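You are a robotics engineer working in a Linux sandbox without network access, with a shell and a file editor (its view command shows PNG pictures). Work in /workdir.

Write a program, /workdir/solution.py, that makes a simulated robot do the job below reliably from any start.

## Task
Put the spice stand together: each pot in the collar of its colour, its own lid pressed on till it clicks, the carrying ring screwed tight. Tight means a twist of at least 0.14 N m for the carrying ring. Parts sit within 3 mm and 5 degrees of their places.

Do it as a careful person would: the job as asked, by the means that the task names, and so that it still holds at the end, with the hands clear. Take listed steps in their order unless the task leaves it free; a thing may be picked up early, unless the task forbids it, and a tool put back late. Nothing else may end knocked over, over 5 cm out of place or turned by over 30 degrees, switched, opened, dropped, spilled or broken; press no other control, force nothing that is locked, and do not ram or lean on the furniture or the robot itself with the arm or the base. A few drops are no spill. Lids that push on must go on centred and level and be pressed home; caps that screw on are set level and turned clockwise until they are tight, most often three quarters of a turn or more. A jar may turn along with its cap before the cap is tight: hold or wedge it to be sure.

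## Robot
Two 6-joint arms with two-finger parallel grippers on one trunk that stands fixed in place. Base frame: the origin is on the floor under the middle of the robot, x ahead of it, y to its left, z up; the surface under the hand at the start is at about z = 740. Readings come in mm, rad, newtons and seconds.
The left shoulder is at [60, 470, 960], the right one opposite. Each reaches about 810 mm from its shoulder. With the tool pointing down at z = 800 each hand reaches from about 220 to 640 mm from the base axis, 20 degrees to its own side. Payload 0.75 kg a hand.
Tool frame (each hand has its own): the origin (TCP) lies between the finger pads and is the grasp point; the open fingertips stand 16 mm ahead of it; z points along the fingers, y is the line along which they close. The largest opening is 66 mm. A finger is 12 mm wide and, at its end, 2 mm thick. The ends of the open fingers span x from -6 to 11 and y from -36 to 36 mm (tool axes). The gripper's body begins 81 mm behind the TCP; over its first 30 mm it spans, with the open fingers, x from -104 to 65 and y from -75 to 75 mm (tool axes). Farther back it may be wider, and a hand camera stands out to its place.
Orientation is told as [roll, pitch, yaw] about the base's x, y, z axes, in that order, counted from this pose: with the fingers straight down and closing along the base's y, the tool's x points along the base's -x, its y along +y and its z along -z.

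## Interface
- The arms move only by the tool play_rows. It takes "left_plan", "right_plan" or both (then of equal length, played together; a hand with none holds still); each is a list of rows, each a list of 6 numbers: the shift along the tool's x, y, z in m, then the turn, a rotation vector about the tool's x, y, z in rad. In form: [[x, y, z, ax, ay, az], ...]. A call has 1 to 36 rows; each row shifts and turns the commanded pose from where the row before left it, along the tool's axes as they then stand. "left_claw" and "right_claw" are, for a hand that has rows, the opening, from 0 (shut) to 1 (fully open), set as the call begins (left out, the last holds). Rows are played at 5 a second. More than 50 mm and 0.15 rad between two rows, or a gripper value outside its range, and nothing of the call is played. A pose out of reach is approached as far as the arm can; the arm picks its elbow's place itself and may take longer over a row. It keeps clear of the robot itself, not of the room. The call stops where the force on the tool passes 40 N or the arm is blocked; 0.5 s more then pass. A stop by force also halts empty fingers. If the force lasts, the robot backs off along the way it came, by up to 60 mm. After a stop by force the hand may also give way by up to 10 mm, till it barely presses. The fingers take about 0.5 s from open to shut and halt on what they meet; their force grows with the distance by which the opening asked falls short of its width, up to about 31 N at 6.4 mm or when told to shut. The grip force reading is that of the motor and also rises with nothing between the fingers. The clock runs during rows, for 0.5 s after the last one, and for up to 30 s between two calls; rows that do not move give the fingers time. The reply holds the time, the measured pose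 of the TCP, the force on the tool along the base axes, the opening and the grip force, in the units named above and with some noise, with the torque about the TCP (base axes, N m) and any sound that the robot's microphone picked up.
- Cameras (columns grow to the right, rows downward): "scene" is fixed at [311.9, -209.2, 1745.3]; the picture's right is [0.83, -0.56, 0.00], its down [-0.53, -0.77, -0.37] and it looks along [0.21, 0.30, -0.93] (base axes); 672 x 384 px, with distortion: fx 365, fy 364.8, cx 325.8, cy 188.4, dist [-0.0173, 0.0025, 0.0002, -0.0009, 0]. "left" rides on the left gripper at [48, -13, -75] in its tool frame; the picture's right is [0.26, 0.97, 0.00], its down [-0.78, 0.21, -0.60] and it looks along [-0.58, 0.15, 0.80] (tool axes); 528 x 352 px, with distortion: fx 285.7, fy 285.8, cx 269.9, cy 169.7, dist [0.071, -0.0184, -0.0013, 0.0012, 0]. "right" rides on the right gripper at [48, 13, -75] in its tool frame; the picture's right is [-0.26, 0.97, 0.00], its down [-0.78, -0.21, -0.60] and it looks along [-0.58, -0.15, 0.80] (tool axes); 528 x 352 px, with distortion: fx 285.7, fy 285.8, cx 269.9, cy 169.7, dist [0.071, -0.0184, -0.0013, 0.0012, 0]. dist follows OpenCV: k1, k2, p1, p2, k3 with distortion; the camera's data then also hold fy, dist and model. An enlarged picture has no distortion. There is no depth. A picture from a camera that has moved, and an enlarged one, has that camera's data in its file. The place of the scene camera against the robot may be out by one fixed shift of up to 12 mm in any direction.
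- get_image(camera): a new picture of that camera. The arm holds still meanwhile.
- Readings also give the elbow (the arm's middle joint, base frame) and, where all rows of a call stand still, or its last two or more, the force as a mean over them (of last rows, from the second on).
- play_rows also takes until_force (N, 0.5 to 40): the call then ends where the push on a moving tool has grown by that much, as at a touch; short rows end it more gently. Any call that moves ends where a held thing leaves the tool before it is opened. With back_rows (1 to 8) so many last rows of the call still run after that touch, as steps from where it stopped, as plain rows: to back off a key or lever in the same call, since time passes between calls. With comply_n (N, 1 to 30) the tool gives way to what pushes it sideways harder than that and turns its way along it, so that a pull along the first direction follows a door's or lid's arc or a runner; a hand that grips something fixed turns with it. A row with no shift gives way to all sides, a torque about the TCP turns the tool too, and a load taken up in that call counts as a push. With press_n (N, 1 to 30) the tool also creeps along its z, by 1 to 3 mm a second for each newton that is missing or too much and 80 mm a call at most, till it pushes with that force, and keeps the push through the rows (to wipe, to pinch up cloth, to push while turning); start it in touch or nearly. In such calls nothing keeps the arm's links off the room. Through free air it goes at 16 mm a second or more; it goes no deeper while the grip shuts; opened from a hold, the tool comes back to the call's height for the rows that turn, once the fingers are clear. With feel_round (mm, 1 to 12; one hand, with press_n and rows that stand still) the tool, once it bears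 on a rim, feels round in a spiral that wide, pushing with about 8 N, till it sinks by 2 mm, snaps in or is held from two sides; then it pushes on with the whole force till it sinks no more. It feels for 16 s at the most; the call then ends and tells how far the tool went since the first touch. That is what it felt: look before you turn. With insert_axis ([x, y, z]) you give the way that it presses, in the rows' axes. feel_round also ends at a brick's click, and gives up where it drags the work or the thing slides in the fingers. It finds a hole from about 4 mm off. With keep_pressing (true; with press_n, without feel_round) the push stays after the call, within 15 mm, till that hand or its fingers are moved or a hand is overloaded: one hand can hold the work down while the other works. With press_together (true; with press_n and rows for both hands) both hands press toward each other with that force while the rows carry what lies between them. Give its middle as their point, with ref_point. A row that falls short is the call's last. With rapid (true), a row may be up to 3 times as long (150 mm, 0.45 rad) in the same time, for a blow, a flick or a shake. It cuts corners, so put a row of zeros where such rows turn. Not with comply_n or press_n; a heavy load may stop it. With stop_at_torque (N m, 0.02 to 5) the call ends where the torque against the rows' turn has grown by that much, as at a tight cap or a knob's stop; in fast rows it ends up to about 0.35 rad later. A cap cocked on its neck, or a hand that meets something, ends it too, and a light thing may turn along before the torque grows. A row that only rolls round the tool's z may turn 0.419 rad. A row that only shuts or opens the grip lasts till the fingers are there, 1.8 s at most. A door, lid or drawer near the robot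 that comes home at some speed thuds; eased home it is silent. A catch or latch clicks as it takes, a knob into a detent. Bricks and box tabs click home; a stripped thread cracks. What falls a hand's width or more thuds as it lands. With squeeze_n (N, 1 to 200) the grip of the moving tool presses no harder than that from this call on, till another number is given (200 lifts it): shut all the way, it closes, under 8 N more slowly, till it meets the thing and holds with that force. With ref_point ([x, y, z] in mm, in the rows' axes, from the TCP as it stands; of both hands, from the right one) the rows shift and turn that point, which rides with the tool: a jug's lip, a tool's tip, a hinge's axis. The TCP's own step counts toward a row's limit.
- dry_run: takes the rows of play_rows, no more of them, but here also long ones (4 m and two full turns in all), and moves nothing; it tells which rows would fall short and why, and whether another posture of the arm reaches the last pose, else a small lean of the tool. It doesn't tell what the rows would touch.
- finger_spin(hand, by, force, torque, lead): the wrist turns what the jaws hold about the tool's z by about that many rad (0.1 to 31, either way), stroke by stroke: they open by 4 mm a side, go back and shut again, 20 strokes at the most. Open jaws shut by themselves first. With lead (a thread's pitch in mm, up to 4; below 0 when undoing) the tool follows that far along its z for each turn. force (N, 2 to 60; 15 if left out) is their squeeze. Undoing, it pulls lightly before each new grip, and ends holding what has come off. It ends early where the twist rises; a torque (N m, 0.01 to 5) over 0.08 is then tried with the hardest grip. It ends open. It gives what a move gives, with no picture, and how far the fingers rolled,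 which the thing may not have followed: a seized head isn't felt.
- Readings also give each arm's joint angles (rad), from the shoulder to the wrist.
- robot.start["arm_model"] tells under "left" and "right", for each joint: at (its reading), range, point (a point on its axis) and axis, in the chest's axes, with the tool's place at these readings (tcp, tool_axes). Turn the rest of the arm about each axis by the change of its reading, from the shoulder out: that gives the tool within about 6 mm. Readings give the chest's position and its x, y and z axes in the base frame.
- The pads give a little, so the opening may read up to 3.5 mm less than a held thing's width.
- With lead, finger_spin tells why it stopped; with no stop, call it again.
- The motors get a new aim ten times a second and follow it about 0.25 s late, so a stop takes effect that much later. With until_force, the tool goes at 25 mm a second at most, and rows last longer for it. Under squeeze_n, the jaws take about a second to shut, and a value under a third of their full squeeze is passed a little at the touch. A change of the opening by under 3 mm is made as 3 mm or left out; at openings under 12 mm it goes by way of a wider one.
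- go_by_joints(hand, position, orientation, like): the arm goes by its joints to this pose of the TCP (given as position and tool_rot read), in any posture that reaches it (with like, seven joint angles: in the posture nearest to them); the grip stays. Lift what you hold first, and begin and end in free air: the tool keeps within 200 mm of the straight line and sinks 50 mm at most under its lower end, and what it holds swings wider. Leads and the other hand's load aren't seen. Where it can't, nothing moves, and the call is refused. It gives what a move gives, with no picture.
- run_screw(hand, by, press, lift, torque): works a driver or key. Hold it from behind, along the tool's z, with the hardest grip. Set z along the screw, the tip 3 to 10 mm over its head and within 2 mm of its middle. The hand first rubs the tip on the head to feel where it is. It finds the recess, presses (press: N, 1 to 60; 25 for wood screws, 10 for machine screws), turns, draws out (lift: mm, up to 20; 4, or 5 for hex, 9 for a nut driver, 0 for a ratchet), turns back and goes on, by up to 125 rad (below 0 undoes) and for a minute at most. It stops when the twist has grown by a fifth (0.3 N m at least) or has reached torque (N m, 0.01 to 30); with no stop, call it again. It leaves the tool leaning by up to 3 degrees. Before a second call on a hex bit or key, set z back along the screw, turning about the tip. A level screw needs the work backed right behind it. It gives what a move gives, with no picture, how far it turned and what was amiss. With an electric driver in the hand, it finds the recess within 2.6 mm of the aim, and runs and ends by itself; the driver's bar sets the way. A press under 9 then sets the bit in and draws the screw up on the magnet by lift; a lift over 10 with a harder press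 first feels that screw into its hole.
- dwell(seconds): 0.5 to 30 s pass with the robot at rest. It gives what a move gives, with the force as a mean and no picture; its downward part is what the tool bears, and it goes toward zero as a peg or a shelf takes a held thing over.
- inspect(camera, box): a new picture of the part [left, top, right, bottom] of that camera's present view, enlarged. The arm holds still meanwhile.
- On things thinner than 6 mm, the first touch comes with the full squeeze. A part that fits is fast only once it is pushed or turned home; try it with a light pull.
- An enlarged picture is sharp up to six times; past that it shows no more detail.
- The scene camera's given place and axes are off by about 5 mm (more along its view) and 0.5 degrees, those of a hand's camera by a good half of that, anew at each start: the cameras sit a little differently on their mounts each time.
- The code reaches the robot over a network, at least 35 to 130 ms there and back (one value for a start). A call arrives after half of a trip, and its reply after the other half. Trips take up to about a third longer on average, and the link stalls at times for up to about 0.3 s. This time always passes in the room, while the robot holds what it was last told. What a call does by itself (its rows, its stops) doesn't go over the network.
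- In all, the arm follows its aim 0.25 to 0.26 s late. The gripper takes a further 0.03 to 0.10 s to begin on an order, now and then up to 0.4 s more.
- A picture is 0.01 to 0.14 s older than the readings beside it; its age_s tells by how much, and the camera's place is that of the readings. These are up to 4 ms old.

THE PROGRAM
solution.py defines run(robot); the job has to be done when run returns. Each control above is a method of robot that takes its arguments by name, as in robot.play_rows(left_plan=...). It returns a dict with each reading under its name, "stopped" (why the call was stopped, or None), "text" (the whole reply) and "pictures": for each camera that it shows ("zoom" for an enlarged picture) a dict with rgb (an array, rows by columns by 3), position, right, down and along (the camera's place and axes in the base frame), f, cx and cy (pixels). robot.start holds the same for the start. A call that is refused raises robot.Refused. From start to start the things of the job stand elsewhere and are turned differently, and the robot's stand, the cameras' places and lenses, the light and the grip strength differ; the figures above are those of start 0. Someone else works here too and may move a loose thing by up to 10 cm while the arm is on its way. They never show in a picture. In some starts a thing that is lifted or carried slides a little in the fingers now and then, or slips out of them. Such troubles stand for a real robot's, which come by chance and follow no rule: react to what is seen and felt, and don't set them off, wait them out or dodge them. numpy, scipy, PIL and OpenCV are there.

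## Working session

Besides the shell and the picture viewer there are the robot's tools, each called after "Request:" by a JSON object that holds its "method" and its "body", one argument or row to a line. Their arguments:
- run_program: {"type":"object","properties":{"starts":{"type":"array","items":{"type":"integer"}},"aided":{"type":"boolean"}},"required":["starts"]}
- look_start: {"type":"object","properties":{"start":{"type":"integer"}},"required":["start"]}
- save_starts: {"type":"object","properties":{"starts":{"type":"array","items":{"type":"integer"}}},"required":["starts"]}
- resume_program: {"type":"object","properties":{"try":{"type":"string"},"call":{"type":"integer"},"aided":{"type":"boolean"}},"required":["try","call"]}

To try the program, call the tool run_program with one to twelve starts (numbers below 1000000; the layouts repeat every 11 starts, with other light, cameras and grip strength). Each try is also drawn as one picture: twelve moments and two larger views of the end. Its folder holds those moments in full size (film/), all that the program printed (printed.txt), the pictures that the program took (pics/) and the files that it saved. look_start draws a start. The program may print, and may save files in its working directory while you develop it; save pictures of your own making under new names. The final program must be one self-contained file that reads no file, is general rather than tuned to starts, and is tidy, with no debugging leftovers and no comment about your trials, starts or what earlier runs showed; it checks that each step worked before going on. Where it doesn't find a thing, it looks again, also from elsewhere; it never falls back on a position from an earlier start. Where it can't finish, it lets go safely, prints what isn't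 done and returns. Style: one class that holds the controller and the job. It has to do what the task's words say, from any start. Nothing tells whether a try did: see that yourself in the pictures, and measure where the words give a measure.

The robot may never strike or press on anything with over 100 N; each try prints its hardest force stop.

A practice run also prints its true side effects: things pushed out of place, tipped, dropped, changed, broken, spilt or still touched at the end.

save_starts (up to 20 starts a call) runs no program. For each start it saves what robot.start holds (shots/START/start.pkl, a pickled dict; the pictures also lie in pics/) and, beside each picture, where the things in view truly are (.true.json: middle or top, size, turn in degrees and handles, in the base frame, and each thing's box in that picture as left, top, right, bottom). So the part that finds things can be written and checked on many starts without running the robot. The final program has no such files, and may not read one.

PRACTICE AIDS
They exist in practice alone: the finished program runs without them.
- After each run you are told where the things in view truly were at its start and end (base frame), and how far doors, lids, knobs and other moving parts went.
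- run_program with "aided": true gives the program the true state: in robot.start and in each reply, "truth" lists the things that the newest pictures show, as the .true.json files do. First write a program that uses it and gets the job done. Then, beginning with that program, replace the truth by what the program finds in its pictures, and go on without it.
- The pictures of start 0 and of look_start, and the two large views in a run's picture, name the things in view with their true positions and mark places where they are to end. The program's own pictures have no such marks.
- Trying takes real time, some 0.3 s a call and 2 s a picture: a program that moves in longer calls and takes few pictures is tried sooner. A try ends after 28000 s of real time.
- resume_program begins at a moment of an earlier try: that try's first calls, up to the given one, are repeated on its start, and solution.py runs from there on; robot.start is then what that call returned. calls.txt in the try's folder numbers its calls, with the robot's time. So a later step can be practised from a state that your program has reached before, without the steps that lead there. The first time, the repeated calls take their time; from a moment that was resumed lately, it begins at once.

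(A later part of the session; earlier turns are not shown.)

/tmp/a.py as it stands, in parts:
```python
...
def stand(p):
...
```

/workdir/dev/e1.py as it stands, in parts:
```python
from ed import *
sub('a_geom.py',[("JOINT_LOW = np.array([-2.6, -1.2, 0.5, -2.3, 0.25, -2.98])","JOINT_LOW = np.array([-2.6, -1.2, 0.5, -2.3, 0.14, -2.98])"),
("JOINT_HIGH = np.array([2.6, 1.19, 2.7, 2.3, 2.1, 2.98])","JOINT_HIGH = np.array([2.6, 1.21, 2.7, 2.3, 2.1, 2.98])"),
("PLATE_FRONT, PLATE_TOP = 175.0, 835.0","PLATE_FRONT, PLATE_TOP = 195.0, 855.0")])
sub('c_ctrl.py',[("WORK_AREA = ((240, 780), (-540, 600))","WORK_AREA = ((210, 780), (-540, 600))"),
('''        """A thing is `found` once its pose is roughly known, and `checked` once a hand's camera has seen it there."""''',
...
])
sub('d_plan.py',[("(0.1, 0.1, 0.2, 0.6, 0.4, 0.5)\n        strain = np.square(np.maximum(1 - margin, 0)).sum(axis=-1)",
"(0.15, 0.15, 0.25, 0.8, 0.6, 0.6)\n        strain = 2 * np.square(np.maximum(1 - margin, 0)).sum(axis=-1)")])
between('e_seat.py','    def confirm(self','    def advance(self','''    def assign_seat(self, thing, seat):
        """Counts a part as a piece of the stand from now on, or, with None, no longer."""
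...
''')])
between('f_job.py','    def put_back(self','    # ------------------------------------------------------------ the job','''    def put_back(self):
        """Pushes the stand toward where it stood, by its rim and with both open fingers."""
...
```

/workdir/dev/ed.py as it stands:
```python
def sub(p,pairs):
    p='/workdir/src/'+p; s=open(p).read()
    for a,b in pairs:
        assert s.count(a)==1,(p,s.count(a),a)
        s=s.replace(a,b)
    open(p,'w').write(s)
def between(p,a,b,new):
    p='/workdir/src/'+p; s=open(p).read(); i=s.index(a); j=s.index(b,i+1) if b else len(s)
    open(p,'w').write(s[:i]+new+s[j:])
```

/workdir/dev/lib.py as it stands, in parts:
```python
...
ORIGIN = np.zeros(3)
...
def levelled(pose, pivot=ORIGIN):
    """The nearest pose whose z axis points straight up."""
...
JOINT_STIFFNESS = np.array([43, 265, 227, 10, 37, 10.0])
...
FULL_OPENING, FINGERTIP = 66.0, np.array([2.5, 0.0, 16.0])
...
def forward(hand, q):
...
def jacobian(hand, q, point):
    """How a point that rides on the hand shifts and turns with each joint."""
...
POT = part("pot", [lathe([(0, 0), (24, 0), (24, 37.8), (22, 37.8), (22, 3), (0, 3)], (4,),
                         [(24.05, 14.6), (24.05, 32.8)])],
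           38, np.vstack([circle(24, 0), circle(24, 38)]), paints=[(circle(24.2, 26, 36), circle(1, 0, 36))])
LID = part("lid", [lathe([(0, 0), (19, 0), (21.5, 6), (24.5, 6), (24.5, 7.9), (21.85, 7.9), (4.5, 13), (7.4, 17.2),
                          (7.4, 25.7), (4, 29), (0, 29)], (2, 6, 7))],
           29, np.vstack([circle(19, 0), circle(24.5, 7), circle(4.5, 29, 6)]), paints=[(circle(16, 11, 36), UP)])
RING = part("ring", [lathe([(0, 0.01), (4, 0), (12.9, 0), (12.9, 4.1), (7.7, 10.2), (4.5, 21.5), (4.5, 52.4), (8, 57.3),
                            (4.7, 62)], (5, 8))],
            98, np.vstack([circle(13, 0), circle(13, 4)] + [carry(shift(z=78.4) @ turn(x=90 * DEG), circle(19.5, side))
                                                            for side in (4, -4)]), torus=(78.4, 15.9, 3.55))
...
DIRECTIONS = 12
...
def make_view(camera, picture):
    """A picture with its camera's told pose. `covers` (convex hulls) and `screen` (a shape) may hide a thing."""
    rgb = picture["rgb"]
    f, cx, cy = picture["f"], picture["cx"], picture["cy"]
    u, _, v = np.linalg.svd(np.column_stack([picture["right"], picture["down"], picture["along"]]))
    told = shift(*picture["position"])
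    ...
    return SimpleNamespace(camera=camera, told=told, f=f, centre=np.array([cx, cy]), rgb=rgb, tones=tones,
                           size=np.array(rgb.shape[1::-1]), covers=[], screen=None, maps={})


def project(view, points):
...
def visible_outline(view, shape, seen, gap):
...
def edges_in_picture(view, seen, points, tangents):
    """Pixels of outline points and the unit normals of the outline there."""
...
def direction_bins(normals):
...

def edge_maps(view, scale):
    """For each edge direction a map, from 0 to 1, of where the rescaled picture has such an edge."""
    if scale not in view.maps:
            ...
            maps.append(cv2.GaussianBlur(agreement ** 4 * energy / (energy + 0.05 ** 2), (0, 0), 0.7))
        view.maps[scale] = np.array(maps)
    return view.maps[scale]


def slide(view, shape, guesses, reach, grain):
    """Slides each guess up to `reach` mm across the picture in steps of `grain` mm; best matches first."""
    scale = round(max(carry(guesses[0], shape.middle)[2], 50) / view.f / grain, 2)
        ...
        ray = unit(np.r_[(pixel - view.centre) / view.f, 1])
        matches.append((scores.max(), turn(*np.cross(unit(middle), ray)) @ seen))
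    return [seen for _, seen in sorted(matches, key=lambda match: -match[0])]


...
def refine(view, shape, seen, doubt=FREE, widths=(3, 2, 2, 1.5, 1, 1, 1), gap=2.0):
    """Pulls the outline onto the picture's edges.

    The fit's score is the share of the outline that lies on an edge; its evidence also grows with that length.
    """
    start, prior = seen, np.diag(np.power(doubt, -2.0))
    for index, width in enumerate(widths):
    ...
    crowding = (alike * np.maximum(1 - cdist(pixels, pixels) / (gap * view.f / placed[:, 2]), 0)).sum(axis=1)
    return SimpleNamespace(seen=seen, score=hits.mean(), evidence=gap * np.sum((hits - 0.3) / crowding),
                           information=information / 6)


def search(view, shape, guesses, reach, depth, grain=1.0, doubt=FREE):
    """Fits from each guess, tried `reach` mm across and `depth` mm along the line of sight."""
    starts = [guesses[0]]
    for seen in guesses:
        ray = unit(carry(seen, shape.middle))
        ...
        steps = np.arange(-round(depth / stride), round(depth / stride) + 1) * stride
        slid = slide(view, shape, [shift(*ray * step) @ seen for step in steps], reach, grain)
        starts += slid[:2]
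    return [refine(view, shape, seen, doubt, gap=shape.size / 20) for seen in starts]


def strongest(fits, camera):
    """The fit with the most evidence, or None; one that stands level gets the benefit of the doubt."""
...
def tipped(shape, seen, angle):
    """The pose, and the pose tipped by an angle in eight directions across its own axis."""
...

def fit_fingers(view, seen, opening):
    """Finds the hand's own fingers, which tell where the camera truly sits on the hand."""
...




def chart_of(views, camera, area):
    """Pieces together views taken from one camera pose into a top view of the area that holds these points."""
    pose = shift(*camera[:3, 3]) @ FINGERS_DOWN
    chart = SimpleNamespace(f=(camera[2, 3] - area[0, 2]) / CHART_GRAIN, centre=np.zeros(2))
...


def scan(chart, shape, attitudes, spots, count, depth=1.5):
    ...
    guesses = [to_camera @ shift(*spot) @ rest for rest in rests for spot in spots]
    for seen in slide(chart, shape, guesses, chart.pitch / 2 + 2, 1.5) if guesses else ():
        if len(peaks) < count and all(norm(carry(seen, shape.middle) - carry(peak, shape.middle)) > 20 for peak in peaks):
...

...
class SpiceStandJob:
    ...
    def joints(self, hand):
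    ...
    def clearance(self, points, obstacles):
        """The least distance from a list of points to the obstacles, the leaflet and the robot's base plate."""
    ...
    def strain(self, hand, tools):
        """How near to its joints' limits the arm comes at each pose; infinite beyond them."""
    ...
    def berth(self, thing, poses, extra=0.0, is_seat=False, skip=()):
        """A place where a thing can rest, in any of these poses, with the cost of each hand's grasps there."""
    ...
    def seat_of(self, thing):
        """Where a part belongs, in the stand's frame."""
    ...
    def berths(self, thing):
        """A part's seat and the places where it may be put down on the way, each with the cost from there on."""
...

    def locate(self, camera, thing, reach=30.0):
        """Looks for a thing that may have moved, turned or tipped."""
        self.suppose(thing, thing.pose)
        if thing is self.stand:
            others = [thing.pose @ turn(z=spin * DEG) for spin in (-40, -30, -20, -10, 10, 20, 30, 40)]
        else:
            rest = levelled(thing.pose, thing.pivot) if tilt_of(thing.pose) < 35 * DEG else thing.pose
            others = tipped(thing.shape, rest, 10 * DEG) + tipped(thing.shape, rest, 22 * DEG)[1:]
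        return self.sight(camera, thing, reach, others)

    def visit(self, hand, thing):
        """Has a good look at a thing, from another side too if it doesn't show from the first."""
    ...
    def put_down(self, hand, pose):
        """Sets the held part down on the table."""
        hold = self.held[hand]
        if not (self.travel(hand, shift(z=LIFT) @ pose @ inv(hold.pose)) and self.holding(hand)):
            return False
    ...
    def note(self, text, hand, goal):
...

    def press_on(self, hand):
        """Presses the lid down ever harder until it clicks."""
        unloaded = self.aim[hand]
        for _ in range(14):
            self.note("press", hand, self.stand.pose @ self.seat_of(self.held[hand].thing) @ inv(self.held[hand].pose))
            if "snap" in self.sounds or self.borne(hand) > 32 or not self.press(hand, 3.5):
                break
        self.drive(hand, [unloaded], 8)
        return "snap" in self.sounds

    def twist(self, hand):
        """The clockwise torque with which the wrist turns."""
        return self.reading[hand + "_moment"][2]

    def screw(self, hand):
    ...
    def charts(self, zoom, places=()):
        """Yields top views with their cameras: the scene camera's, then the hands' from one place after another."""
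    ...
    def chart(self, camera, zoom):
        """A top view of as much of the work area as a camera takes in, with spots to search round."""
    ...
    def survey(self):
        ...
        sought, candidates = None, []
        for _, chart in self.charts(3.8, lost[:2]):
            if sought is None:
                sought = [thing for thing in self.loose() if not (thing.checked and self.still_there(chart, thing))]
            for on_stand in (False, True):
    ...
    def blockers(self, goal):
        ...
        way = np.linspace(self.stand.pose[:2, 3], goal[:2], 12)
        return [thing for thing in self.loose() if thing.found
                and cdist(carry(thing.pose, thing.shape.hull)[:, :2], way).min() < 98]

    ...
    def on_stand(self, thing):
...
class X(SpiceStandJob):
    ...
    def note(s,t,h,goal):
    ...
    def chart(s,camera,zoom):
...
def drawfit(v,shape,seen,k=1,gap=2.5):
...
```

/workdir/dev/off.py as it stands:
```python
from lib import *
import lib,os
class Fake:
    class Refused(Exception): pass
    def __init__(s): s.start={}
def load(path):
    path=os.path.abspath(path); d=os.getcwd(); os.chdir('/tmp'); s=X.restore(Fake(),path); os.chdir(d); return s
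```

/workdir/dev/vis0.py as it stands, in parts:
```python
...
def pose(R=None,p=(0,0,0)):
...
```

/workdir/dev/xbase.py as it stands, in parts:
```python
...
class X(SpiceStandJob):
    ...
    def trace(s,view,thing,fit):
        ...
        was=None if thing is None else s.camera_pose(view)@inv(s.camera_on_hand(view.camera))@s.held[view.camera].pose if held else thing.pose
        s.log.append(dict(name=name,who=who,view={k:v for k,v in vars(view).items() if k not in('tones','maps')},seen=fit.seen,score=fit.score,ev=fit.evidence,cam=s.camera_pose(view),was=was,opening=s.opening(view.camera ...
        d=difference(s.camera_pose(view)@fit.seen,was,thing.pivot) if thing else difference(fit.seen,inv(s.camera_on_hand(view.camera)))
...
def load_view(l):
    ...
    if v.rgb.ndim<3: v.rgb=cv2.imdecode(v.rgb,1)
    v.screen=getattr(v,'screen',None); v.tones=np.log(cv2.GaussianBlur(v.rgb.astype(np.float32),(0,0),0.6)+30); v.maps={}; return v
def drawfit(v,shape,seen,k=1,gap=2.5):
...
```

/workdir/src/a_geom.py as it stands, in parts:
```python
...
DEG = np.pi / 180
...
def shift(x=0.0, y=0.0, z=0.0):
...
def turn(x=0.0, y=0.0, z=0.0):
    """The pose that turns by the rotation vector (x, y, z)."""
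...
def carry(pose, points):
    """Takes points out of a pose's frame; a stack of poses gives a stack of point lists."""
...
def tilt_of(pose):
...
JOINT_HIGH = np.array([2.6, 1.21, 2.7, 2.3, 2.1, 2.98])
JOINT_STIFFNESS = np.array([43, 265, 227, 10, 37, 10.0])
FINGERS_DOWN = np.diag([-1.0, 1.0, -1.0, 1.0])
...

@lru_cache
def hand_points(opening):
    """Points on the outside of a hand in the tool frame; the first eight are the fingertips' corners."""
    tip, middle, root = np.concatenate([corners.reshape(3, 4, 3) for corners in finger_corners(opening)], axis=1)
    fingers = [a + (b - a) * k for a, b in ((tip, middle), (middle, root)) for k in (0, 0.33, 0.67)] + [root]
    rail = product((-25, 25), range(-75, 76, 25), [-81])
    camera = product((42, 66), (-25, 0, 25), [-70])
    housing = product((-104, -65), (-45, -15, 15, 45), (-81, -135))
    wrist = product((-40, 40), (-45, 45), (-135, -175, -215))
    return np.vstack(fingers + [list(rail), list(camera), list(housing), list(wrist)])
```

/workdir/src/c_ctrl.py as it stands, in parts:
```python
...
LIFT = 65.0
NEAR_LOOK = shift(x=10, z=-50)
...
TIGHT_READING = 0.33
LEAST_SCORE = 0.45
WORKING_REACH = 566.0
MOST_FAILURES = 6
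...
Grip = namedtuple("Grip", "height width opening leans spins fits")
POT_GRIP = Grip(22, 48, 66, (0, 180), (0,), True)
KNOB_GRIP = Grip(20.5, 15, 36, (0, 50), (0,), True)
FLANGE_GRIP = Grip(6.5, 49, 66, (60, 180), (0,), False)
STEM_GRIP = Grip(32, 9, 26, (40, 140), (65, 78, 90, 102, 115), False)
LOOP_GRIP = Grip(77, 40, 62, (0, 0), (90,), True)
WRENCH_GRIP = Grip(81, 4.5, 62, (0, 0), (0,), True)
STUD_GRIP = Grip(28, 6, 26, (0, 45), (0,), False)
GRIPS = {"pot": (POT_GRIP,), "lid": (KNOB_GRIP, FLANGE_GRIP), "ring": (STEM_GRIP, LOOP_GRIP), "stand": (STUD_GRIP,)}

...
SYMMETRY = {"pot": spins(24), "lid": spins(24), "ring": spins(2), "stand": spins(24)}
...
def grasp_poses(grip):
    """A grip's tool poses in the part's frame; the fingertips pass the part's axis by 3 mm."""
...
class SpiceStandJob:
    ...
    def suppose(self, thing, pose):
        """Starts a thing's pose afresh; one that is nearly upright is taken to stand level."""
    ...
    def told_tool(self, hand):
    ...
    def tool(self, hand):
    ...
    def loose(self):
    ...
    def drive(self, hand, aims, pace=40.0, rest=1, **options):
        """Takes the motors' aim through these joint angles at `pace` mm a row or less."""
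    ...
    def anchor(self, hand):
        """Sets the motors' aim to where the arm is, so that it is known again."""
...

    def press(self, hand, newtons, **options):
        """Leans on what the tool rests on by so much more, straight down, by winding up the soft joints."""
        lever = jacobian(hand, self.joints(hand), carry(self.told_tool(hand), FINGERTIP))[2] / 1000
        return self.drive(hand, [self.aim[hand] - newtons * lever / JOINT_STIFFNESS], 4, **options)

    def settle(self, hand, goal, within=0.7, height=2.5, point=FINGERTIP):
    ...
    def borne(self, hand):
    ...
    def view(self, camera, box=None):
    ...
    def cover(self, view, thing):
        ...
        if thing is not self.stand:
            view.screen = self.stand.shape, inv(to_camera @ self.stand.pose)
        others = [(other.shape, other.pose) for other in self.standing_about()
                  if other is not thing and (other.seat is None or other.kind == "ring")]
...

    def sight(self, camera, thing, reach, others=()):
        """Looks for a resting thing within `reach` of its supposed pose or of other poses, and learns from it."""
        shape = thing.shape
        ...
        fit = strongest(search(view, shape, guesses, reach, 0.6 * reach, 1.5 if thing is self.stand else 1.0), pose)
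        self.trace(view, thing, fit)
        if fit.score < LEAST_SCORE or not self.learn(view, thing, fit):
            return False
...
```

View /tmp/m.png

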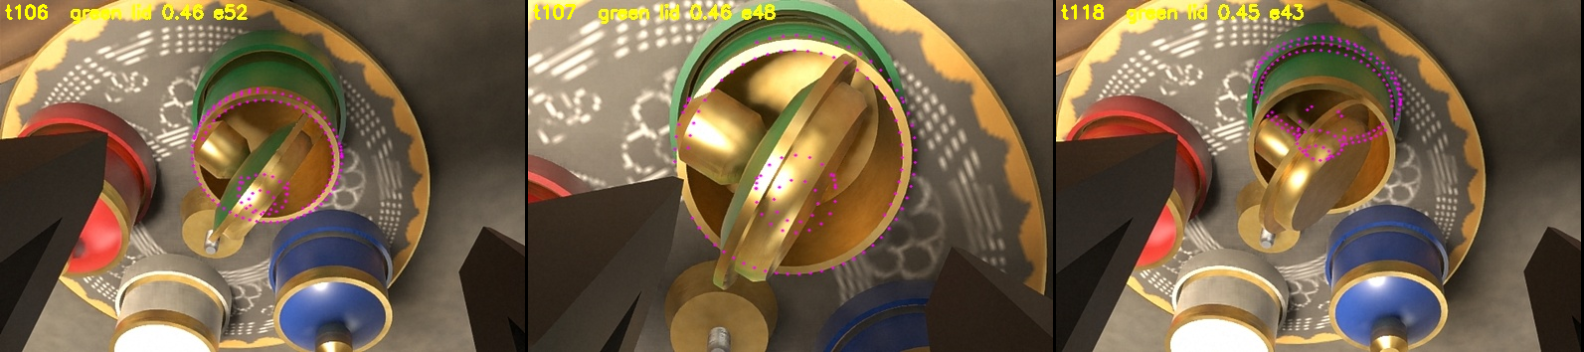

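```bash
cd /workdir/dev; cat > t1.py <<'E'
from off import *
s=load('../runs/035_start3/state521.pkl')
th=s.parts[-1]
print(th.pose[:3],carry(th.pose,th.pivot), s.back_line, s.stand.pose[:3,3])
print('lowest',carry(th.pose,RING.hull)[:,2].min())
b=s.berth(th,th.pose@SYMMETRY['ring'])
for k,c in b.costs.items(): print(k[0],k[1].height,np.isfinite(c).sum(),c.min())
grip=STEM_GRIP
tools=((th.pose@SYMMETRY['ring'])[:,None]@grasp_poses(grip)).reshape(-1,4,4)
ok=(tools[:,2,2]<-np.cos(53*DEG))&(np.abs(tools[:,2,1])<.5)
h='right'; idx=np.where(ok)[0]; t=tools[ok]
st=np.array([s.strain(h,w) for w in (t,t@NEAR_LOOK,shift(z=LIFT)@t)]); print(ok.sum(),np.isfinite(st).sum(axis=1))
for i in np.where(np.isfinite(st).all(axis=0))[0][:12]:
    P=carry(t[i],hand_points(26)); print(idx[i],round(180-tilt_of(t[i])/DEG),s.clearance(P,b.obstacles).round(),P[24:,2].min().round(),P[:8,2].min().round(1),b.floor.round(1))
for bb in s.berths(th)[:16]: print(bb.is_seat,bb.poses[0][:3,3],round(bb.onward,1),{(k[0][0],k[1].height):round(c.min(),1) for k,c in bb.costs.items()})
E
python3 t1.py | sed 's/np.float64//g' | cut -c1-200
```

```text
Traceback (most recent call last):
  File "/workdir/dev/t1.py", line 2, in <module>
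    s=load('../runs/035_start3/state521.pkl')
  File "/workdir/dev/off.py", line 7, in load
    path=os.path.abspath(path); d=os.getcwd(); os.chdir('/tmp'); s=X.restore(Fake(),path); os.chdir(d); return s
                                                                   ~~~~~~~~~^^^^^^^^^^^^^
  File "/workdir/dev/lib.py", line 1708, in restore
    s=c.__new__(c); vars(s).update(U(open(path,'rb')).load()); s.robot=robot; s.reading=robot.start; s.log=[]; s.jl=open('joints.txt','w'); s.dl=open('detail.txt','w'); return s
                                     ~~~~^^^^^^^^^^^
FileNotFoundError: [Errno 2] No such file or directory: '/workdir/runs/035_start3/state521.pkl'
```

```bash
cd /workdir/dev; ls ../runs/035_start3 | grep state | tr '\n' ' '; sed -i 's/state521/state522/' t1.py; python3 t1.py | sed 's/np.float64//g' | cut -c1-200
```

```text
state114.pkl state143.pkl state173.pkl state196.pkl state230.pkl state25.pkl state260.pkl state291.pkl state329.pkl state357.pkl state379.pkl state399.pkl state448.pkl state465.pkl state480.pkl state494.pkl state508.pkl state522.pkl state546.pkl state561.pkl state575.pkl state589.pkl state603.pkl state75.pkl state97.pkl [[  -0.8    0.2   -0.6  714.5]
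 [  -0.6    0.1    0.8 -260.2]
 [   0.2    1.     0.1  753.9]] [ 684.2 -222.   758.4] 735.0521971285506 [497.  107.7 750. ]
lowest 741.2380522764936
left 32 0 inf
left 77 0 inf
right 32 0 inf
right 77 0 inf
158 [0 0 0]
True [497.  107.7 772. ] 0.0 {('l', 77): (1.7), ('r', 77): (inf)}
False [353.9   0.  740. ] 8.1 {('l', 32): (3.0), ('l', 77): (0.5), ('r', 32): (2.7), ('r', 77): (0.4)}
False [353.9  48.8 753.3] 29.4 {('l', 32): (0.4), ('l', 77): (inf), ('r', 32): (0.5), ('r', 77): (inf)}
False [314.7  42.2 753.3] 29.1 {('l', 32): (0.4), ('l', 77): (inf), ('r', 32): (0.4), ('r', 77): (inf)}
False [286.   24.4 753.3] 29.8 {('l', 32): (0.4), ('l', 77): (inf), ('r', 32): (0.5), ('r', 77): (inf)}
False [275.6   0.  753.3] 38.9 {('l', 32): (0.4), ('l', 77): (inf), ('r', 32): (0.4), ('r', 77): (inf)}
False [286.  -24.4 753.3] 30.7 {('l', 32): (0.5), ('l', 77): (inf), ('r', 32): (0.4), ('r', 77): (inf)}
False [314.7 -42.2 753.3] 30.6 {('l', 32): (0.4), ('l', 77): (inf), ('r', 32): (0.4), ('r', 77): (inf)}
False [353.9 -48.8 753.3] 30.8 {('l', 32): (0.5), ('l', 77): (inf), ('r', 32): (0.4), ('r', 77): (inf)}
False [362.1 -42.2 753.3] 35.5 {('l', 32): (0.5), ('l', 77): (inf), ('r', 32): (0.4), ('r', 77): (inf)}
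False [366.9 -24.4 753.3] 35.7 {('l', 32): (0.4), ('l', 77): (inf), ('r', 32): (0.5), ('r', 77): (inf)}
False [372.2  -0.  753.3] 39.0 {('l', 32): (0.4), ('l', 77): (inf), ('r', 32): (0.4), ('r', 77): (inf)}
False [366.9  24.4 753.3] 36.1 {('l', 32): (0.4), ('l', 77): (inf), ('r', 32): (0.4), ('r', 77): (inf)}
False [362.1  42.2 753.3] 35.3 {('l', 32): (0.4), ('l', 77): (inf), ('r', 32): (0.5), ('r', 77): (inf)}
False [353.9 110.  740. ] 8.1 {('l', 32): (2.7), ('l', 77): (0.5), ('r', 32): (2.7), ('r', 77): (inf)}
False [353.9 158.8 753.3] 29.5 {('l', 32): (0.4), ('l', 77): (inf), ('r', 32): (1.7), ('r', 77): (inf)}
```

```bash
cd /workdir/dev; cat > t3.py <<'E'
from lib import *
import re,glob
np.set_printoptions(precision=2)
D=[];T=[];Q=[]
for f in glob.glob('../runs/035_start*/joints.txt'):
    for l in open(f):
        m=re.match(r'\d+ [\d.]+ (\w) (\S+) aim \[(.*?)\] q \[(.*?)\] p \[.*?\] F \[(.*?)\] M \[(.*?)\]',l)
        if not m or m.group(1)!='l': continue
        a,q,F,M=[np.array(m.group(k).split(),float) for k in(3,4,5,6)]
        if np.abs(a-q).max()>.15 or (a==q).all(): continue
        J=jacobian('left',q,forward('left',q)[:3,3]); tau=-(J[:3].T@F/1000+J[3:].T@M/100)
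        D.append(a-q);T.append(tau);Q.append((m.group(2).startswith('press'),*q))
D=np.array(D);T=np.array(T);Q=np.array(Q)
for name,sel in(('press',Q[:,0]>0),('other',Q[:,0]==0)):
  print(name,sel.sum())
  for j in range(6):
    q=Q[sel,1:]; A=np.column_stack([D[sel,j],np.ones(sel.sum()),np.sin(q[:,1]+.2),np.sin(q[:,1]+q[:,2])]); c,*_=np.linalg.lstsq(A,T[sel,j],rcond=None)
    print(j+1,c,'res %.2f'%np.std(A@c-T[sel,j]),'sd tau %.2f'%T[sel,j].std(),'range d',np.percentile(D[sel,j]*1000,[1,10,50,90,99]).round())
E
python3 t3.py; grep -h -B1 -A10 "down " ../runs/035_start*/detail.txt | grep "press" | awk '{n=$NF; if(n!=p+1) {if(c>6) print buf; buf=""; c=0}; buf=buf"\n"$0; c++; p=n}' | cut -c1-80 | head -40
```

```text
press 220
1 [101.05   4.99  -2.19  -3.09] res 0.45 sd tau 0.56 range d [-10.  -3.   1.   5.   7.]
2 [111.35   9.64  -0.52  -5.21] res 2.40 sd tau 3.59 range d [-55. -41. -11.  14.  61.]
3 [ 56.44  28.04  -3.16 -24.06] res 2.70 sd tau 2.87 range d [-29. -16.   2.  23.  34.]
4 [34.18 -2.22 -0.66  2.91] res 0.26 sd tau 0.43 range d [-31. -12.   0.  10.  22.]
5 [35.57 -8.48 -0.83  9.82] res 1.47 sd tau 1.52 range d [-17. -11.   2.  15.  24.]
6 [ 0.14 -0.03  0.09 -0.06] res 0.05 sd tau 0.05 range d [-10.  -6.   0.   7.  14.]
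other 2672
1 [23.34  0.   -0.03  0.02] res 0.42 sd tau 0.42 range d [-8. -4.  0.  4.  9.]
2 [22.34  1.36  0.15 -1.22] res 1.60 sd tau 1.68 range d [-64. -54. -15.   1.  22.]
3 [75.16  1.17 -1.48  0.14] res 2.07 sd tau 2.33 range d [-34. -20.  -3.  12.  27.]
4 [ 1.23 -0.11 -0.03  0.15] res 0.15 sd tau 0.15 range d [-23.  -6.   0.   5.  15.]
5 [-5.5   0.2  -1.21  0.69] res 1.64 sd tau 1.66 range d [-21. -12.  -1.  10.  19.]
6 [ 2.27 -0.1   0.    0.1 ] res 0.04 sd tau 0.05 range d [-16.  -7.  -1.  10.  43.]

   press [1.2 0.8 3.1] F [14.4 -8.9 -2.1] Mz -0.02 w 13.8  662
   press [0.7 1.5 2.1] F [12.8 -8.  -0.7] Mz 0.0 w 13.8  663
   press [-0.2  2.3  1.1] F [ 6.8 -5.7 -0.3] Mz 0.03 w 13.8  664
   press [-0.2  2.7  1. ] F [13.1 -9.8  4.1] Mz -0.03 w 13.8  665
   press [-0.4  3.   1.4] F [ 8.6 -7.5  4.5] Mz 0.0 w 13.8  666
   press [-0.7  3.5  1.4] F [ 4.8 -5.5  6.6] Mz 0.05 w 13.8  667
   press [-1.2  5.2  1.5] F [ 1.9 -2.4  7.9] Mz 0.02 w 14.1  668
   press [-1.   5.3  0. ] F [ 7.3 -7.1 10.4] Mz 0.05 w 14.1 snap 669

   press [0.8 0.4 2.6] F [ 10.9 -10.8  -2.1] Mz 0.01 w 13.9  316
   press [0.  0.9 1.2] F [ 2.7 -1.7 -1.8] Mz -0.06 w 13.9  317
   press [-0.7  1.5  0.8] F [  9.7 -10.4   1.7] Mz -0.02 w 13.9  318
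   press [-0.7  1.7  0.9] F [ 10.9 -10.2   4.7] Mz -0.02 w 13.9  319
   press [-1.5  2.2  2.3] F [-8.4  8.4 -0.7] Mz 0.0 w 13.9  320
   press [-1.4  1.9  1.9] F [ 3.8 -3.5  2.7] Mz 0.01 w 13.9  321
   press [-1.1  1.6  0.5] F [ 6.4 -5.9  7.6] Mz -0.03 w 13.9 snap 322

   press [-0.7 -0.1  2.4] F [12.7 -9.9 -2.1] Mz 0.0 w 13.4  384
   press [-2.2  0.3  1.3] F [ 1.2 -0.2 -2.2] Mz -0.01 w 13.4  385
   press [-2.   0.5  1.2] F [ 6.3 -5.2 -1.3] Mz 0.0 w 13.4  386
   press [-2.4  0.6  1. ] F [ 4.4 -3.5  0.9] Mz 0.01 w 13.4  387
   press [-2.5  0.4  0.9] F [ 7.7 -6.9  3.6] Mz 0.02 w 13.4  388
   press [-2.6  0.6  0.7] F [ 6.6 -5.2  5.4] Mz 0.04 w 13.4  389
   press [-2.4  0.9  0.7] F [ 10.3 -10.    9.3] Mz 0.04 w 13.4  390
   press [-3.4  1.7  0.5] F [-1.6 -0.2  7.1] Mz 0.08 w 13.4  391
   press [-3.7  1.8 -0.5] F [ 0.5 -2.5 10. ] Mz 0.06 w 13.4 snap 392

   press [-0.2  0.7  0.9] F [10.4 -9.9 -2.6] Mz 0.02 w 13.8  405
   press [0.2 0.7 1. ] F [ 3.8 -5.  -1.7] Mz 0.02 w 13.8  406
   press [0.1 1.7 1.2] F [ 2.1 -3.1  0.6] Mz 0.02 w 13.8  407
   press [0.1 2.  1.2] F [ 0.  -1.1  2.7] Mz 0.04 w 13.8  408
   press [0.1 2.1 1.3] F [ 2.9 -6.   5.1] Mz 0.02 w 13.8  409
   press [0.1 2.2 1.2] F [ 1.7 -5.   7.1] Mz 0.02 w 13.8  410
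   press [ 0.2  2.2 -0. ] F [  9.3 -11.5  12.2] Mz 0.01 w 13.8 snap 411

   press [1.8 1.4 1.8] F [ 12.3 -11.3  -0.7] Mz 0.02 w 13.9  338
   press [-0.3  1.9  1.7] F [ 2.8 -1.6 -2.2] Mz -0.05 w 13.9  339
   press [-0.8  1.6  1.6] F [13.  -9.4  1.8] Mz 0.0 w 13.9  340
   press [-1.1  1.7  1.6] F [ 13.5 -10.1   5.1] Mz -0.03 w 13.9  341
```

```bash
cd /workdir/dev; cat > e2.py <<'E'
from ed import *
sub('a_geom.py',[("JOINT_STIFFNESS = np.array([43, 265, 227, 10, 37, 10.0])","JOINT_STIFFNESS = np.array([60, 200, 200, 35, 40, 10.0])")])
sub('b_vision.py',[
('''    """A picture with its camera's told pose. `covers` (convex hulls) and `screen` (a shape) may hide a thing."""''',
'''    """A picture with its camera's told pose.

    `covers` (convex hulls) and `screen` (a shape) may hide a thing; `known` marks edges that belong to something else.
    """'''),
("covers=[], screen=None, maps={})","covers=[], screen=None, known=None, maps={})"),
('''def edge_maps(view, scale):
    """For each edge direction a map, from 0 to 1, of where the rescaled picture has such an edge."""''',
'''def known_edges(view, shape, seen):
    """For each edge direction a mask of where this shape has such an edge in the picture."""
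    pixels, normals = edges_in_picture(view, seen, *visible_outline(view, shape, seen, 0.5))
    masks = np.zeros((DIRECTIONS, *view.size[::-1]), np.uint8)
    for side in (-1, 0, 1):
        masks[(direction_bins(normals) + side) % DIRECTIONS, *np.rint(pixels).astype(int).T[::-1]] = 1
    width = 2 * max(round(view.f / seen[2, 3]), 1) + 1
    return np.array([cv2.dilate(mask, cv2.getStructuringElement(cv2.MORPH_ELLIPSE, (width, width))) for mask in masks])


def edge_maps(view, scale):
    """For each edge direction a map, from 0 to 1, of where the rescaled picture has such an edge."""'''),
('''        view.maps[scale] = np.array(maps)
''','''        if view.known is not None:
            masks = [cv2.resize(mask.astype(np.float32), energy.shape[::-1], interpolation=cv2.INTER_AREA) for mask in view.known]
            maps = [np.minimum(edges, 1 - 0.8 * np.minimum(1.5 * mask, 1)) for edges, mask in zip(maps, masks)]
        view.maps[scale] = np.array(maps)
'''),
('''in steps of `grain` mm; best matches first."""''','''in steps of `grain` mm.

    Returns the matches as (merit, pose), best first.
    """'''),
("matches.append((scores.max(), turn(","matches.append(((scores.max() - 0.15) * len(points) ** 0.5, turn("),
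("    return [seen for _, seen in sorted(matches, key=lambda match: -match[0])]","    return sorted(matches, key=lambda match: -match[0])"),
('''    The fit's score is the share of the outline that lies on an edge; its evidence also grows with that length.
''','''    The fit's score is the share of the outline that lies on an edge; its evidence also grows with that length.
    Known edges count neither for it nor against it.
'''),
('''    return SimpleNamespace(seen=seen, score=hits.mean(), evidence=gap * np.sum((hits - 0.3) / crowding),
                           information=information / 6)''','''    fresh = np.ones(len(hits), bool)
    if view.known is not None:
        x, y = np.rint(pixels).astype(int).clip(0, view.size - 1).T
        fresh = view.known[direction_bins(normals), y, x] == 0
    return SimpleNamespace(seen=seen, score=hits[fresh].sum() / max(fresh.sum(), 25), information=information / 6,
                           evidence=gap * np.sum(fresh * (hits - 0.3) / crowding))'''),
('''    """Fits from each guess, tried `reach` mm across and `depth` mm along the line of sight."""
    starts = [guesses[0]]
''','''    """Fits from the first guess and the likeliest others, tried `reach` mm across and `depth` mm along the line of sight."""
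    matches = []
'''),
('''        slid = slide(view, shape, [shift(*ray * step) @ seen for step in steps], reach, grain)
        starts += slid[:2]
''','''        matches += slide(view, shape, [shift(*ray * step) @ seen for step in steps], reach, grain)[:2]
    starts = [guesses[0]] + [seen for _, seen in sorted(matches, key=lambda match: -match[0])[:36]]
'''),
("    for seen in slide(chart, shape,","    for _, seen in slide(chart, shape,"),
('''

def chart_of(''','''def chart_of('''),
('''def fit_fingers(''','''@lru_cache
def every_attitude(spin_count, step=18 * DEG):
    """Turns that point the z axis every way, about `step` apart, each with so many spins over half a turn."""
    count = round(4 * np.pi / step ** 2)
    return [turn(z=2.4 * k) @ turn(x=np.arccos(1 - (2 * k + 1) / count)) @ turn(z=np.pi * spin / spin_count)
            for k in range(count) for spin in range(spin_count)]


def fit_fingers('''),
])
sub('c_ctrl.py',[('''            view.screen = self.stand.shape, inv(to_camera @ self.stand.pose)
''','''            view.known = known_edges(view, self.stand.shape, to_camera @ self.stand.pose)
            view.screen = self.stand.shape, inv(to_camera @ self.stand.pose)
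''')])
E
python3 e2.py; cd ..; sed -i "s/v.screen=getattr(v,'screen',None);/v.screen=getattr(v,'screen',None); v.known=None\n    if v.screen: sc=v.screen; v.screen=None; v.known=known_edges(v,sc[0],inv(sc[1])); v.screen=sc\n    pass;/; s/if k not in('tones','maps')},seen/if k not in('tones','maps','known')},seen/" dev/xbase.py; src/build.sh x9; cd dev; cat > t4.py <<'E'
from lib import *
import collections,glob
SH=dict(pot=POT,lid=LID,ring=RING); sc=collections.defaultdict(list)
for st in (1,2,3,5,6,7,8,9,15,21):
    log=pickle.load(open('../runs/035_start%d/log.pkl'%st,'rb'))
    for i,l in enumerate(log):
        k=l['name'].split()[-1]
        if k not in SH or 'held' in l['who'] or not l['view']['screen'] or l['score']==0: continue
        P=l['cam']@l['seen']; S=l['cam']@inv(l['view']['screen'][1])
        if norm((P-S)[:2,3])>110: continue
        v=load_view(l); f=refine(v,SH[k],l['seen'],widths=(1,1),gap=SH[k].size/20)
        sc[k,l['who']].append((round(float(f.score),2),round(f.evidence),round(float(l['score']),2),st,i))
for k,v in sc.items(): v.sort(); print(k,len(v),v[:14],'med',v[len(v)//2])
E
python3 t4.py
```

```text
('pot', '<confirm') 63 [(0.16, -47, 0.21, 1, 99), (0.17, -44, 0.2, 1, 101), (0.18, -41, 0.22, 1, 97), (0.37, 12, 0.6, 1, 158), (0.39, 28, 0.44, 1, 120), (0.4, 17, 0.55, 1, 148), (0.4, 36, 0.45, 1, 170), (0.51, 74, 0.49, 1, 122), (0.51, 74, 0.51, 1, 124), (0.51, 76, 0.49, 1, 135), (0.51, 76, 0.51, 1, 150), (0.51, 76, 0.51, 1, 152), (0.51, 76, 0.51, 1, 160), (0.51, 79, 0.51, 1, 162)] med (0.8, 107, 0.8, 3, 132)
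('lid', '<confirm') 90 [(0.11, -42, 0.13, 1, 87), (0.13, -29, 0.13, 1, 85), (0.25, -7, 0.23, 1, 83), (0.41, 3, 0.62, 7, 143), (0.55, 16, 0.67, 21, 129), (0.6, 15, 0.69, 15, 140), (0.62, 21, 0.66, 5, 134), (0.68, 23, 0.66, 6, 142), (0.68, 32, 0.83, 21, 75), (0.7, 31, 0.7, 7, 145), (0.72, 35, 0.71, 21, 127), (0.73, 44, 0.7, 6, 138), (0.73, 62, 0.71, 3, 143), (0.74, 62, 0.72, 3, 126)] med (0.82, 105, 0.79, 6, 97)
('lid', '<locate') 7 [(0.11, -13, 0.52, 1, 91), (0.13, -11, 0.52, 1, 171), (0.16, -10, 0.53, 1, 90), (0.29, 1, 0.46, 3, 106), (0.3, -1, 0.45, 3, 118), (0.33, 4, 0.51, 3, 105), (0.9, 82, 0.82, 1, 174)] med (0.29, 1, 0.46, 3, 106)
('lid', '<grip') 3 [(0.26, -4, 0.46, 1, 172), (0.27, -3, 0.38, 1, 92), (0.47, 37, 0.46, 3, 107)] med (0.27, -3, 0.38, 1, 92)
('pot', '<locate') 12 [(0.26, -7, 0.52, 2, 19), (0.3, 0, 0.5, 2, 15), (0.55, 88, 0.57, 1, 127), (0.56, 88, 0.58, 1, 144), (0.57, 89, 0.59, 1, 128), (0.57, 92, 0.57, 1, 164), (0.57, 95, 0.59, 1, 155), (0.58, 95, 0.59, 1, 154), (0.58, 97, 0.58, 1, 165), (0.58, 98, 0.6, 1, 145), (0.59, 113, 0.62, 1, 109), (0.59, 113, 0.62, 1, 110)] med (0.57, 95, 0.59, 1, 155)
('pot', '<grip') 5 [(0.44, 24, 0.62, 1, 166), (0.45, 25, 0.52, 1, 146), (0.45, 25, 0.63, 1, 129), (0.46, 63, 0.49, 1, 111), (0.54, 42, 0.57, 1, 156)] med (0.45, 25, 0.63, 1, 129)
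('ring', '<confirm') 16 [(0.56, 46, 0.56, 5, 125), (0.56, 50, 0.56, 21, 118), (0.57, 46, 0.55, 7, 134), (0.64, 83, 0.63, 21, 121), (0.65, 59, 0.62, 1, 225), (0.65, 68, 0.67, 15, 129), (0.66, 65, 0.61, 6, 131), (0.67, 103, 0.63, 5, 130), (0.68, 70, 0.65, 8, 136), (0.69, 100, 0.65, 7, 139), (0.7, 77, 0.69, 9, 133), (0.71, 80, 0.69, 6, 136), (0.71, 106, 0.67, 15, 134), (0.72, 116, 0.71, 8, 141)] med (0.68, 70, 0.65, 8, 136)
```

```bash
cd /workdir/dev; cat > e3.py <<'E'
from ed import *
sub('c_ctrl.py',[
('LOOP_GRIP = Grip(77, 40, 62, (0, 0), (90,), True)\n','''ROLLED_STEM_GRIP = Grip(32, 9, 26, (60, 120), (0, 20, 40, 52, 128, 140, 160), False)
LOOP_GRIP = Grip(77, 40, 62, (0, 0), (90,), True)
LEANING_LOOP_GRIP = Grip(77, 40, 62, (5, 60), (90,), False)
'''),
('''GRIPS = {"pot": (POT_GRIP,), "lid": (KNOB_GRIP, FLANGE_GRIP), "ring": (STEM_GRIP, LOOP_GRIP), "stand": (STUD_GRIP,)}''',
'''GRIPS = {"pot": (POT_GRIP,), "lid": (KNOB_GRIP, FLANGE_GRIP), "stand": (STUD_GRIP,),
         "ring": (STEM_GRIP, ROLLED_STEM_GRIP, LOOP_GRIP, LEANING_LOOP_GRIP)}'''),
("LEAST_SCORE = 0.45\n","LEAST_SCORE, GOOD_SCORE = 0.45, 0.6\n"),
('''    def press(self, hand, newtons, **options):
        """Leans on what the tool rests on by so much more, straight down, by winding up the soft joints."""
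        lever = jacobian(hand, self.joints(hand), carry(self.told_tool(hand), FINGERTIP))[2] / 1000
        return self.drive(hand, [self.aim[hand] - newtons * lever / JOINT_STIFFNESS], 4, **options)
''','''    def press(self, hand, newtons, aside=(0, 0)):
        """Leans on what the tool rests on by so much more, straight down, by winding up the soft joints."""
        levers = jacobian(hand, self.joints(hand), carry(self.told_tool(hand), FINGERTIP))
        step = np.linalg.lstsq(levers, np.r_[aside, np.zeros(4)], rcond=1e-4)[0]
        return self.drive(hand, [self.aim[hand] + step - newtons * levers[2] / 1000 / JOINT_STIFFNESS], 4)
'''),
('''    def sight(self, camera, thing, reach, others=()):
        """Looks for a resting thing within `reach` of its supposed pose or of other poses, and learns from it."""''',
'''    def sight(self, camera, thing, reach, others=(), unlikely=()):
        """Looks for a resting thing within `reach` of its supposed pose or of other poses, and learns from it.

        The unlikely poses are tried only if the others give no good fit.
        """'''),
('''        self.trace(view, thing, fit)
        if fit.score < LEAST_SCORE or''','''        if fit.score < GOOD_SCORE and len(unlikely):
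            fit = strongest([fit] + search(view, shape, inv(pose) @ unlikely, reach, reach, 1.5), pose)
        self.trace(view, thing, fit)
        if fit.score < LEAST_SCORE or'''),
])
between('d_plan.py','    def locate(self','    def visit(self','''    def locate(self, camera, thing, reach=30.0):
        """Looks for a thing that may have moved, turned or tipped."""
        self.suppose(thing, thing.pose)
        if thing is self.stand:
            return self.sight(camera, thing, reach, [thing.pose @ turn(z=spin * DEG) for spin in range(-40, 41, 10) if spin])
        rest = levelled(thing.pose, thing.pivot) if tilt_of(thing.pose) < 35 * DEG else thing.pose
        others = tipped(thing.shape, rest, 10 * DEG) + tipped(thing.shape, rest, 22 * DEG)[1:]
        anyhow = shift(*carry(thing.pose, thing.pivot)) @ every_attitude(3 if thing.shape.torus else 1) @ shift(*-thing.pivot)
        return self.sight(camera, thing, reach, others, anyhow)

''')
between('e_seat.py','    def press_on(self','    def twist(self','''    def press_on(self, hand):
        """Presses the lid down ever harder, keeping it over its pot's middle, until it clicks."""
        hold, start = self.held[hand], self.tool(hand)
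        seat = carry(self.stand.pose @ self.seat_of(hold.thing), ORIGIN)
        for _ in range(14):
            miss = (seat - carry(self.tool(hand) @ hold.pose, ORIGIN))[:2]
            self.note("press", hand, self.stand.pose @ self.seat_of(hold.thing) @ inv(hold.pose))
            if "snap" in self.sounds or self.borne(hand) > 32 or norm(miss) > 6:
                break
            self.press(hand, 3.5 if norm(miss) < 3 else 0, np.clip(0.7 * miss, -2, 2))
        self.anchor(hand)
        return "snap" in self.sounds

''')
sub('f_job.py',[
('''        return [thing for thing in self.loose() if thing.found
                and cdist''','''        return [thing for thing in self.loose() if thing.found and not self.on_stand(thing)
                and cdist'''),
('''        for _, chart in self.charts(3.8, lost[:2]):
''','''        for _, chart in self.charts(3.8, lost[:2]):
            chart.known = known_edges(chart, self.stand.shape, inv(chart.told) @ self.stand.pose)
'''),
])
sub('e_seat.py',[("        hold, start = self.held[hand], self.tool(hand)\n        seat = carry","        hold = self.held[hand]\n        seat = carry")])
sub('b_vision.py',[('''    return [turn(z=2.4 * k) @ turn(x=np.arccos(1 - (2 * k + 1) / count)) @ turn(z=np.pi * spin / spin_count)
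            for k in range(count) for spin in range(spin_count)]''','''    return np.array([turn(z=2.4 * k) @ turn(x=np.arccos(1 - (2 * k + 1) / count)) @ turn(z=np.pi * spin / spin_count)
                     for k in range(count) for spin in range(spin_count)])''')])
E
python3 e3.py; cd ..; src/build.sh x9; cd dev; python3 t1.py | sed 's/np.float64//g' | cut -c1-200 | sed -n 5,13p
cat > t5.py <<'E'
from lib import *
log=pickle.load(open('../runs/035_start3/log.pkl','rb')); ims=[]
for i in (105,106,118):
    l=log[i]; v=load_view(l); t0=time.time(); sh=LID
    G=inv(l['cam'])@shift(*carry(l['was'],sh.middle))@every_attitude(1)@shift(*-sh.middle)
    F=sorted(search(v,sh,G,30,30,1.5),key=lambda f:-f.evidence)
    print(i,round(time.time()-t0,1),[(round(f.score,2),round(f.evidence),round(tilt_of(l['cam']@f.seen)/DEG)) for f in F[:5]],carry(l['cam']@F[0].seen,sh.middle),{k:l['truth']['green pot lid'][k] for k in('centre','tilt')})
    cv2.imwrite('/tmp/a%d.jpg'%i,drawfit(v,sh,F[0].seen))
E
python3 t5.py | sed 's/np.float..//g'; python3 mont.py 3 /tmp/a105.jpg /tmp/a106.jpg /tmp/a118.jpg
```

```text
left 32 0 inf
left 32 0 inf
left 77 0 inf
left 77 0 inf
right 32 0 inf
right 32 14 3.5911039619074634
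right 77 0 inf
right 77 0 inf
158 [0 0 0]
105 0.9 [((0.38), 10, 109), ((0.34), 7, 82), ((0.36), 5, 10), ((0.33), 5, 129), ((0.33), 4, 96)] [475.7 130.4 766.3] {'centre': [451.0, 142.0, 805.0], 'tilt': 106}
106 1.0 [((0.41), 12, 109), ((0.39), 7, 160), ((0.3), 6, 83), ((0.32), 5, 161), ((0.33), 5, 162)] [471.1 134.1 773.9] {'centre': [451.0, 142.0, 805.0], 'tilt': 106}
118 1.0 [((0.32), 6, 93), ((0.3), 4, 84), ((0.3), 4, 30), ((0.3), 0, 94), ((0.26), -3, 21)] [476.4 138.6 776.4] {'centre': [453.0, 143.0, 802.0], 'tilt': 123}
```

View /tmp/m.png

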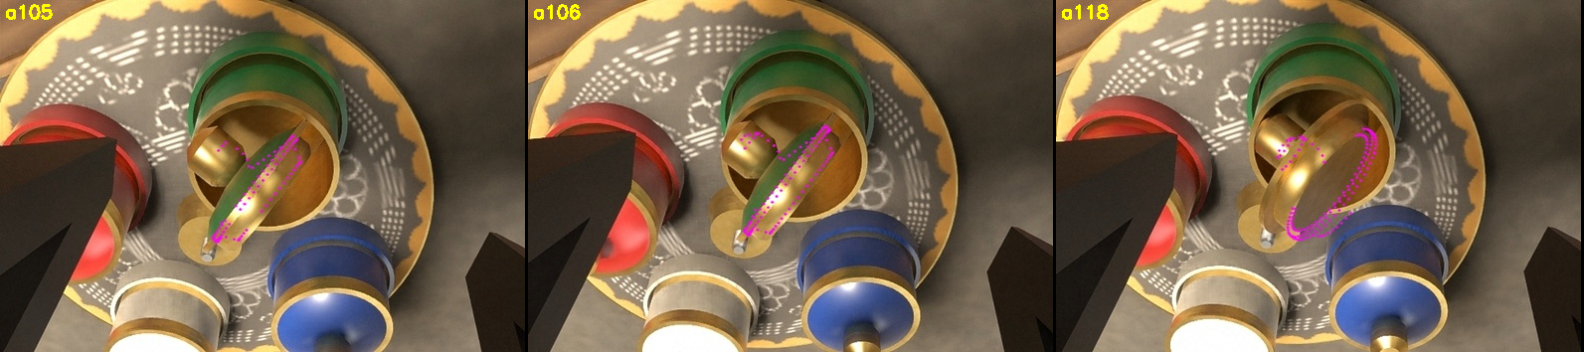

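```bash
cd /workdir/dev; cat > t5.py <<'E'
from lib import *
log=pickle.load(open('../runs/035_start3/log.pkl','rb')); ims=[]
for i in (106,107,118):
    l=log[i]; v=load_view(l); t0=time.time(); sh=LID; t=l['truth']['green pot lid']
    G=[inv(l['cam'])@shift(*t['centre'])@turn(z=a*DEG)@turn(x=t['tilt']*DEG)@shift(*-sh.middle) for a in range(0,360,8)]
    F=sorted(search(v,sh,G,4,0,1.0),key=lambda f:-f.evidence)
    print(i,round(time.time()-t0,1),[(round(f.score,2),round(f.evidence),round(tilt_of(l['cam']@f.seen)/DEG)) for f in F[:5]],carry(l['cam']@F[0].seen,sh.middle),{k:t[k] for k in('centre','tilt')})
    im=drawfit(v,sh,F[0].seen,3,1.0); c=(project(v,carry(F[0].seen,sh.middle))*3).astype(int); r=int(30*3*v.f/F[0].seen[2,3])
    cv2.imwrite('/tmp/a%d.jpg'%i,cv2.resize(im[max(c[1]-r,0):c[1]+r,c[0]-r:c[0]+r],(520,520),interpolation=cv2.INTER_AREA))
E
python3 t5.py | sed 's/np.float..//g'; python3 -c "
import cv2,numpy as np
cv2.imwrite('/tmp/m.png',np.hstack([cv2.imread('/tmp/a%d.jpg'%i) for i in (106,107,118)]))"
```

```text
106 0.6 [((0.65), 69, 106), ((0.49), 40, 108), ((0.3), 1, 107), ((0.28), 0, 105), ((0.29), -2, 105)] [451.  145.  806.5] {'centre': [451.0, 142.0, 805.0], 'tilt': 106}
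107 0.6 [((0.68), 88, 106), ((0.27), -5, 105), ((0.28), -6, 106), ((0.28), -8, 106), ((0.26), -8, 103)] [452.9 144.2 804. ] {'centre': [451.0, 142.0, 805.0], 'tilt': 106}
118 0.6 [((0.66), 79, 123), ((0.41), 29, 124), ((0.34), 5, 123), ((0.32), 0, 125), ((0.28), -3, 125)] [454.7 145.1 801.6] {'centre': [453.0, 143.0, 802.0], 'tilt': 123}
```

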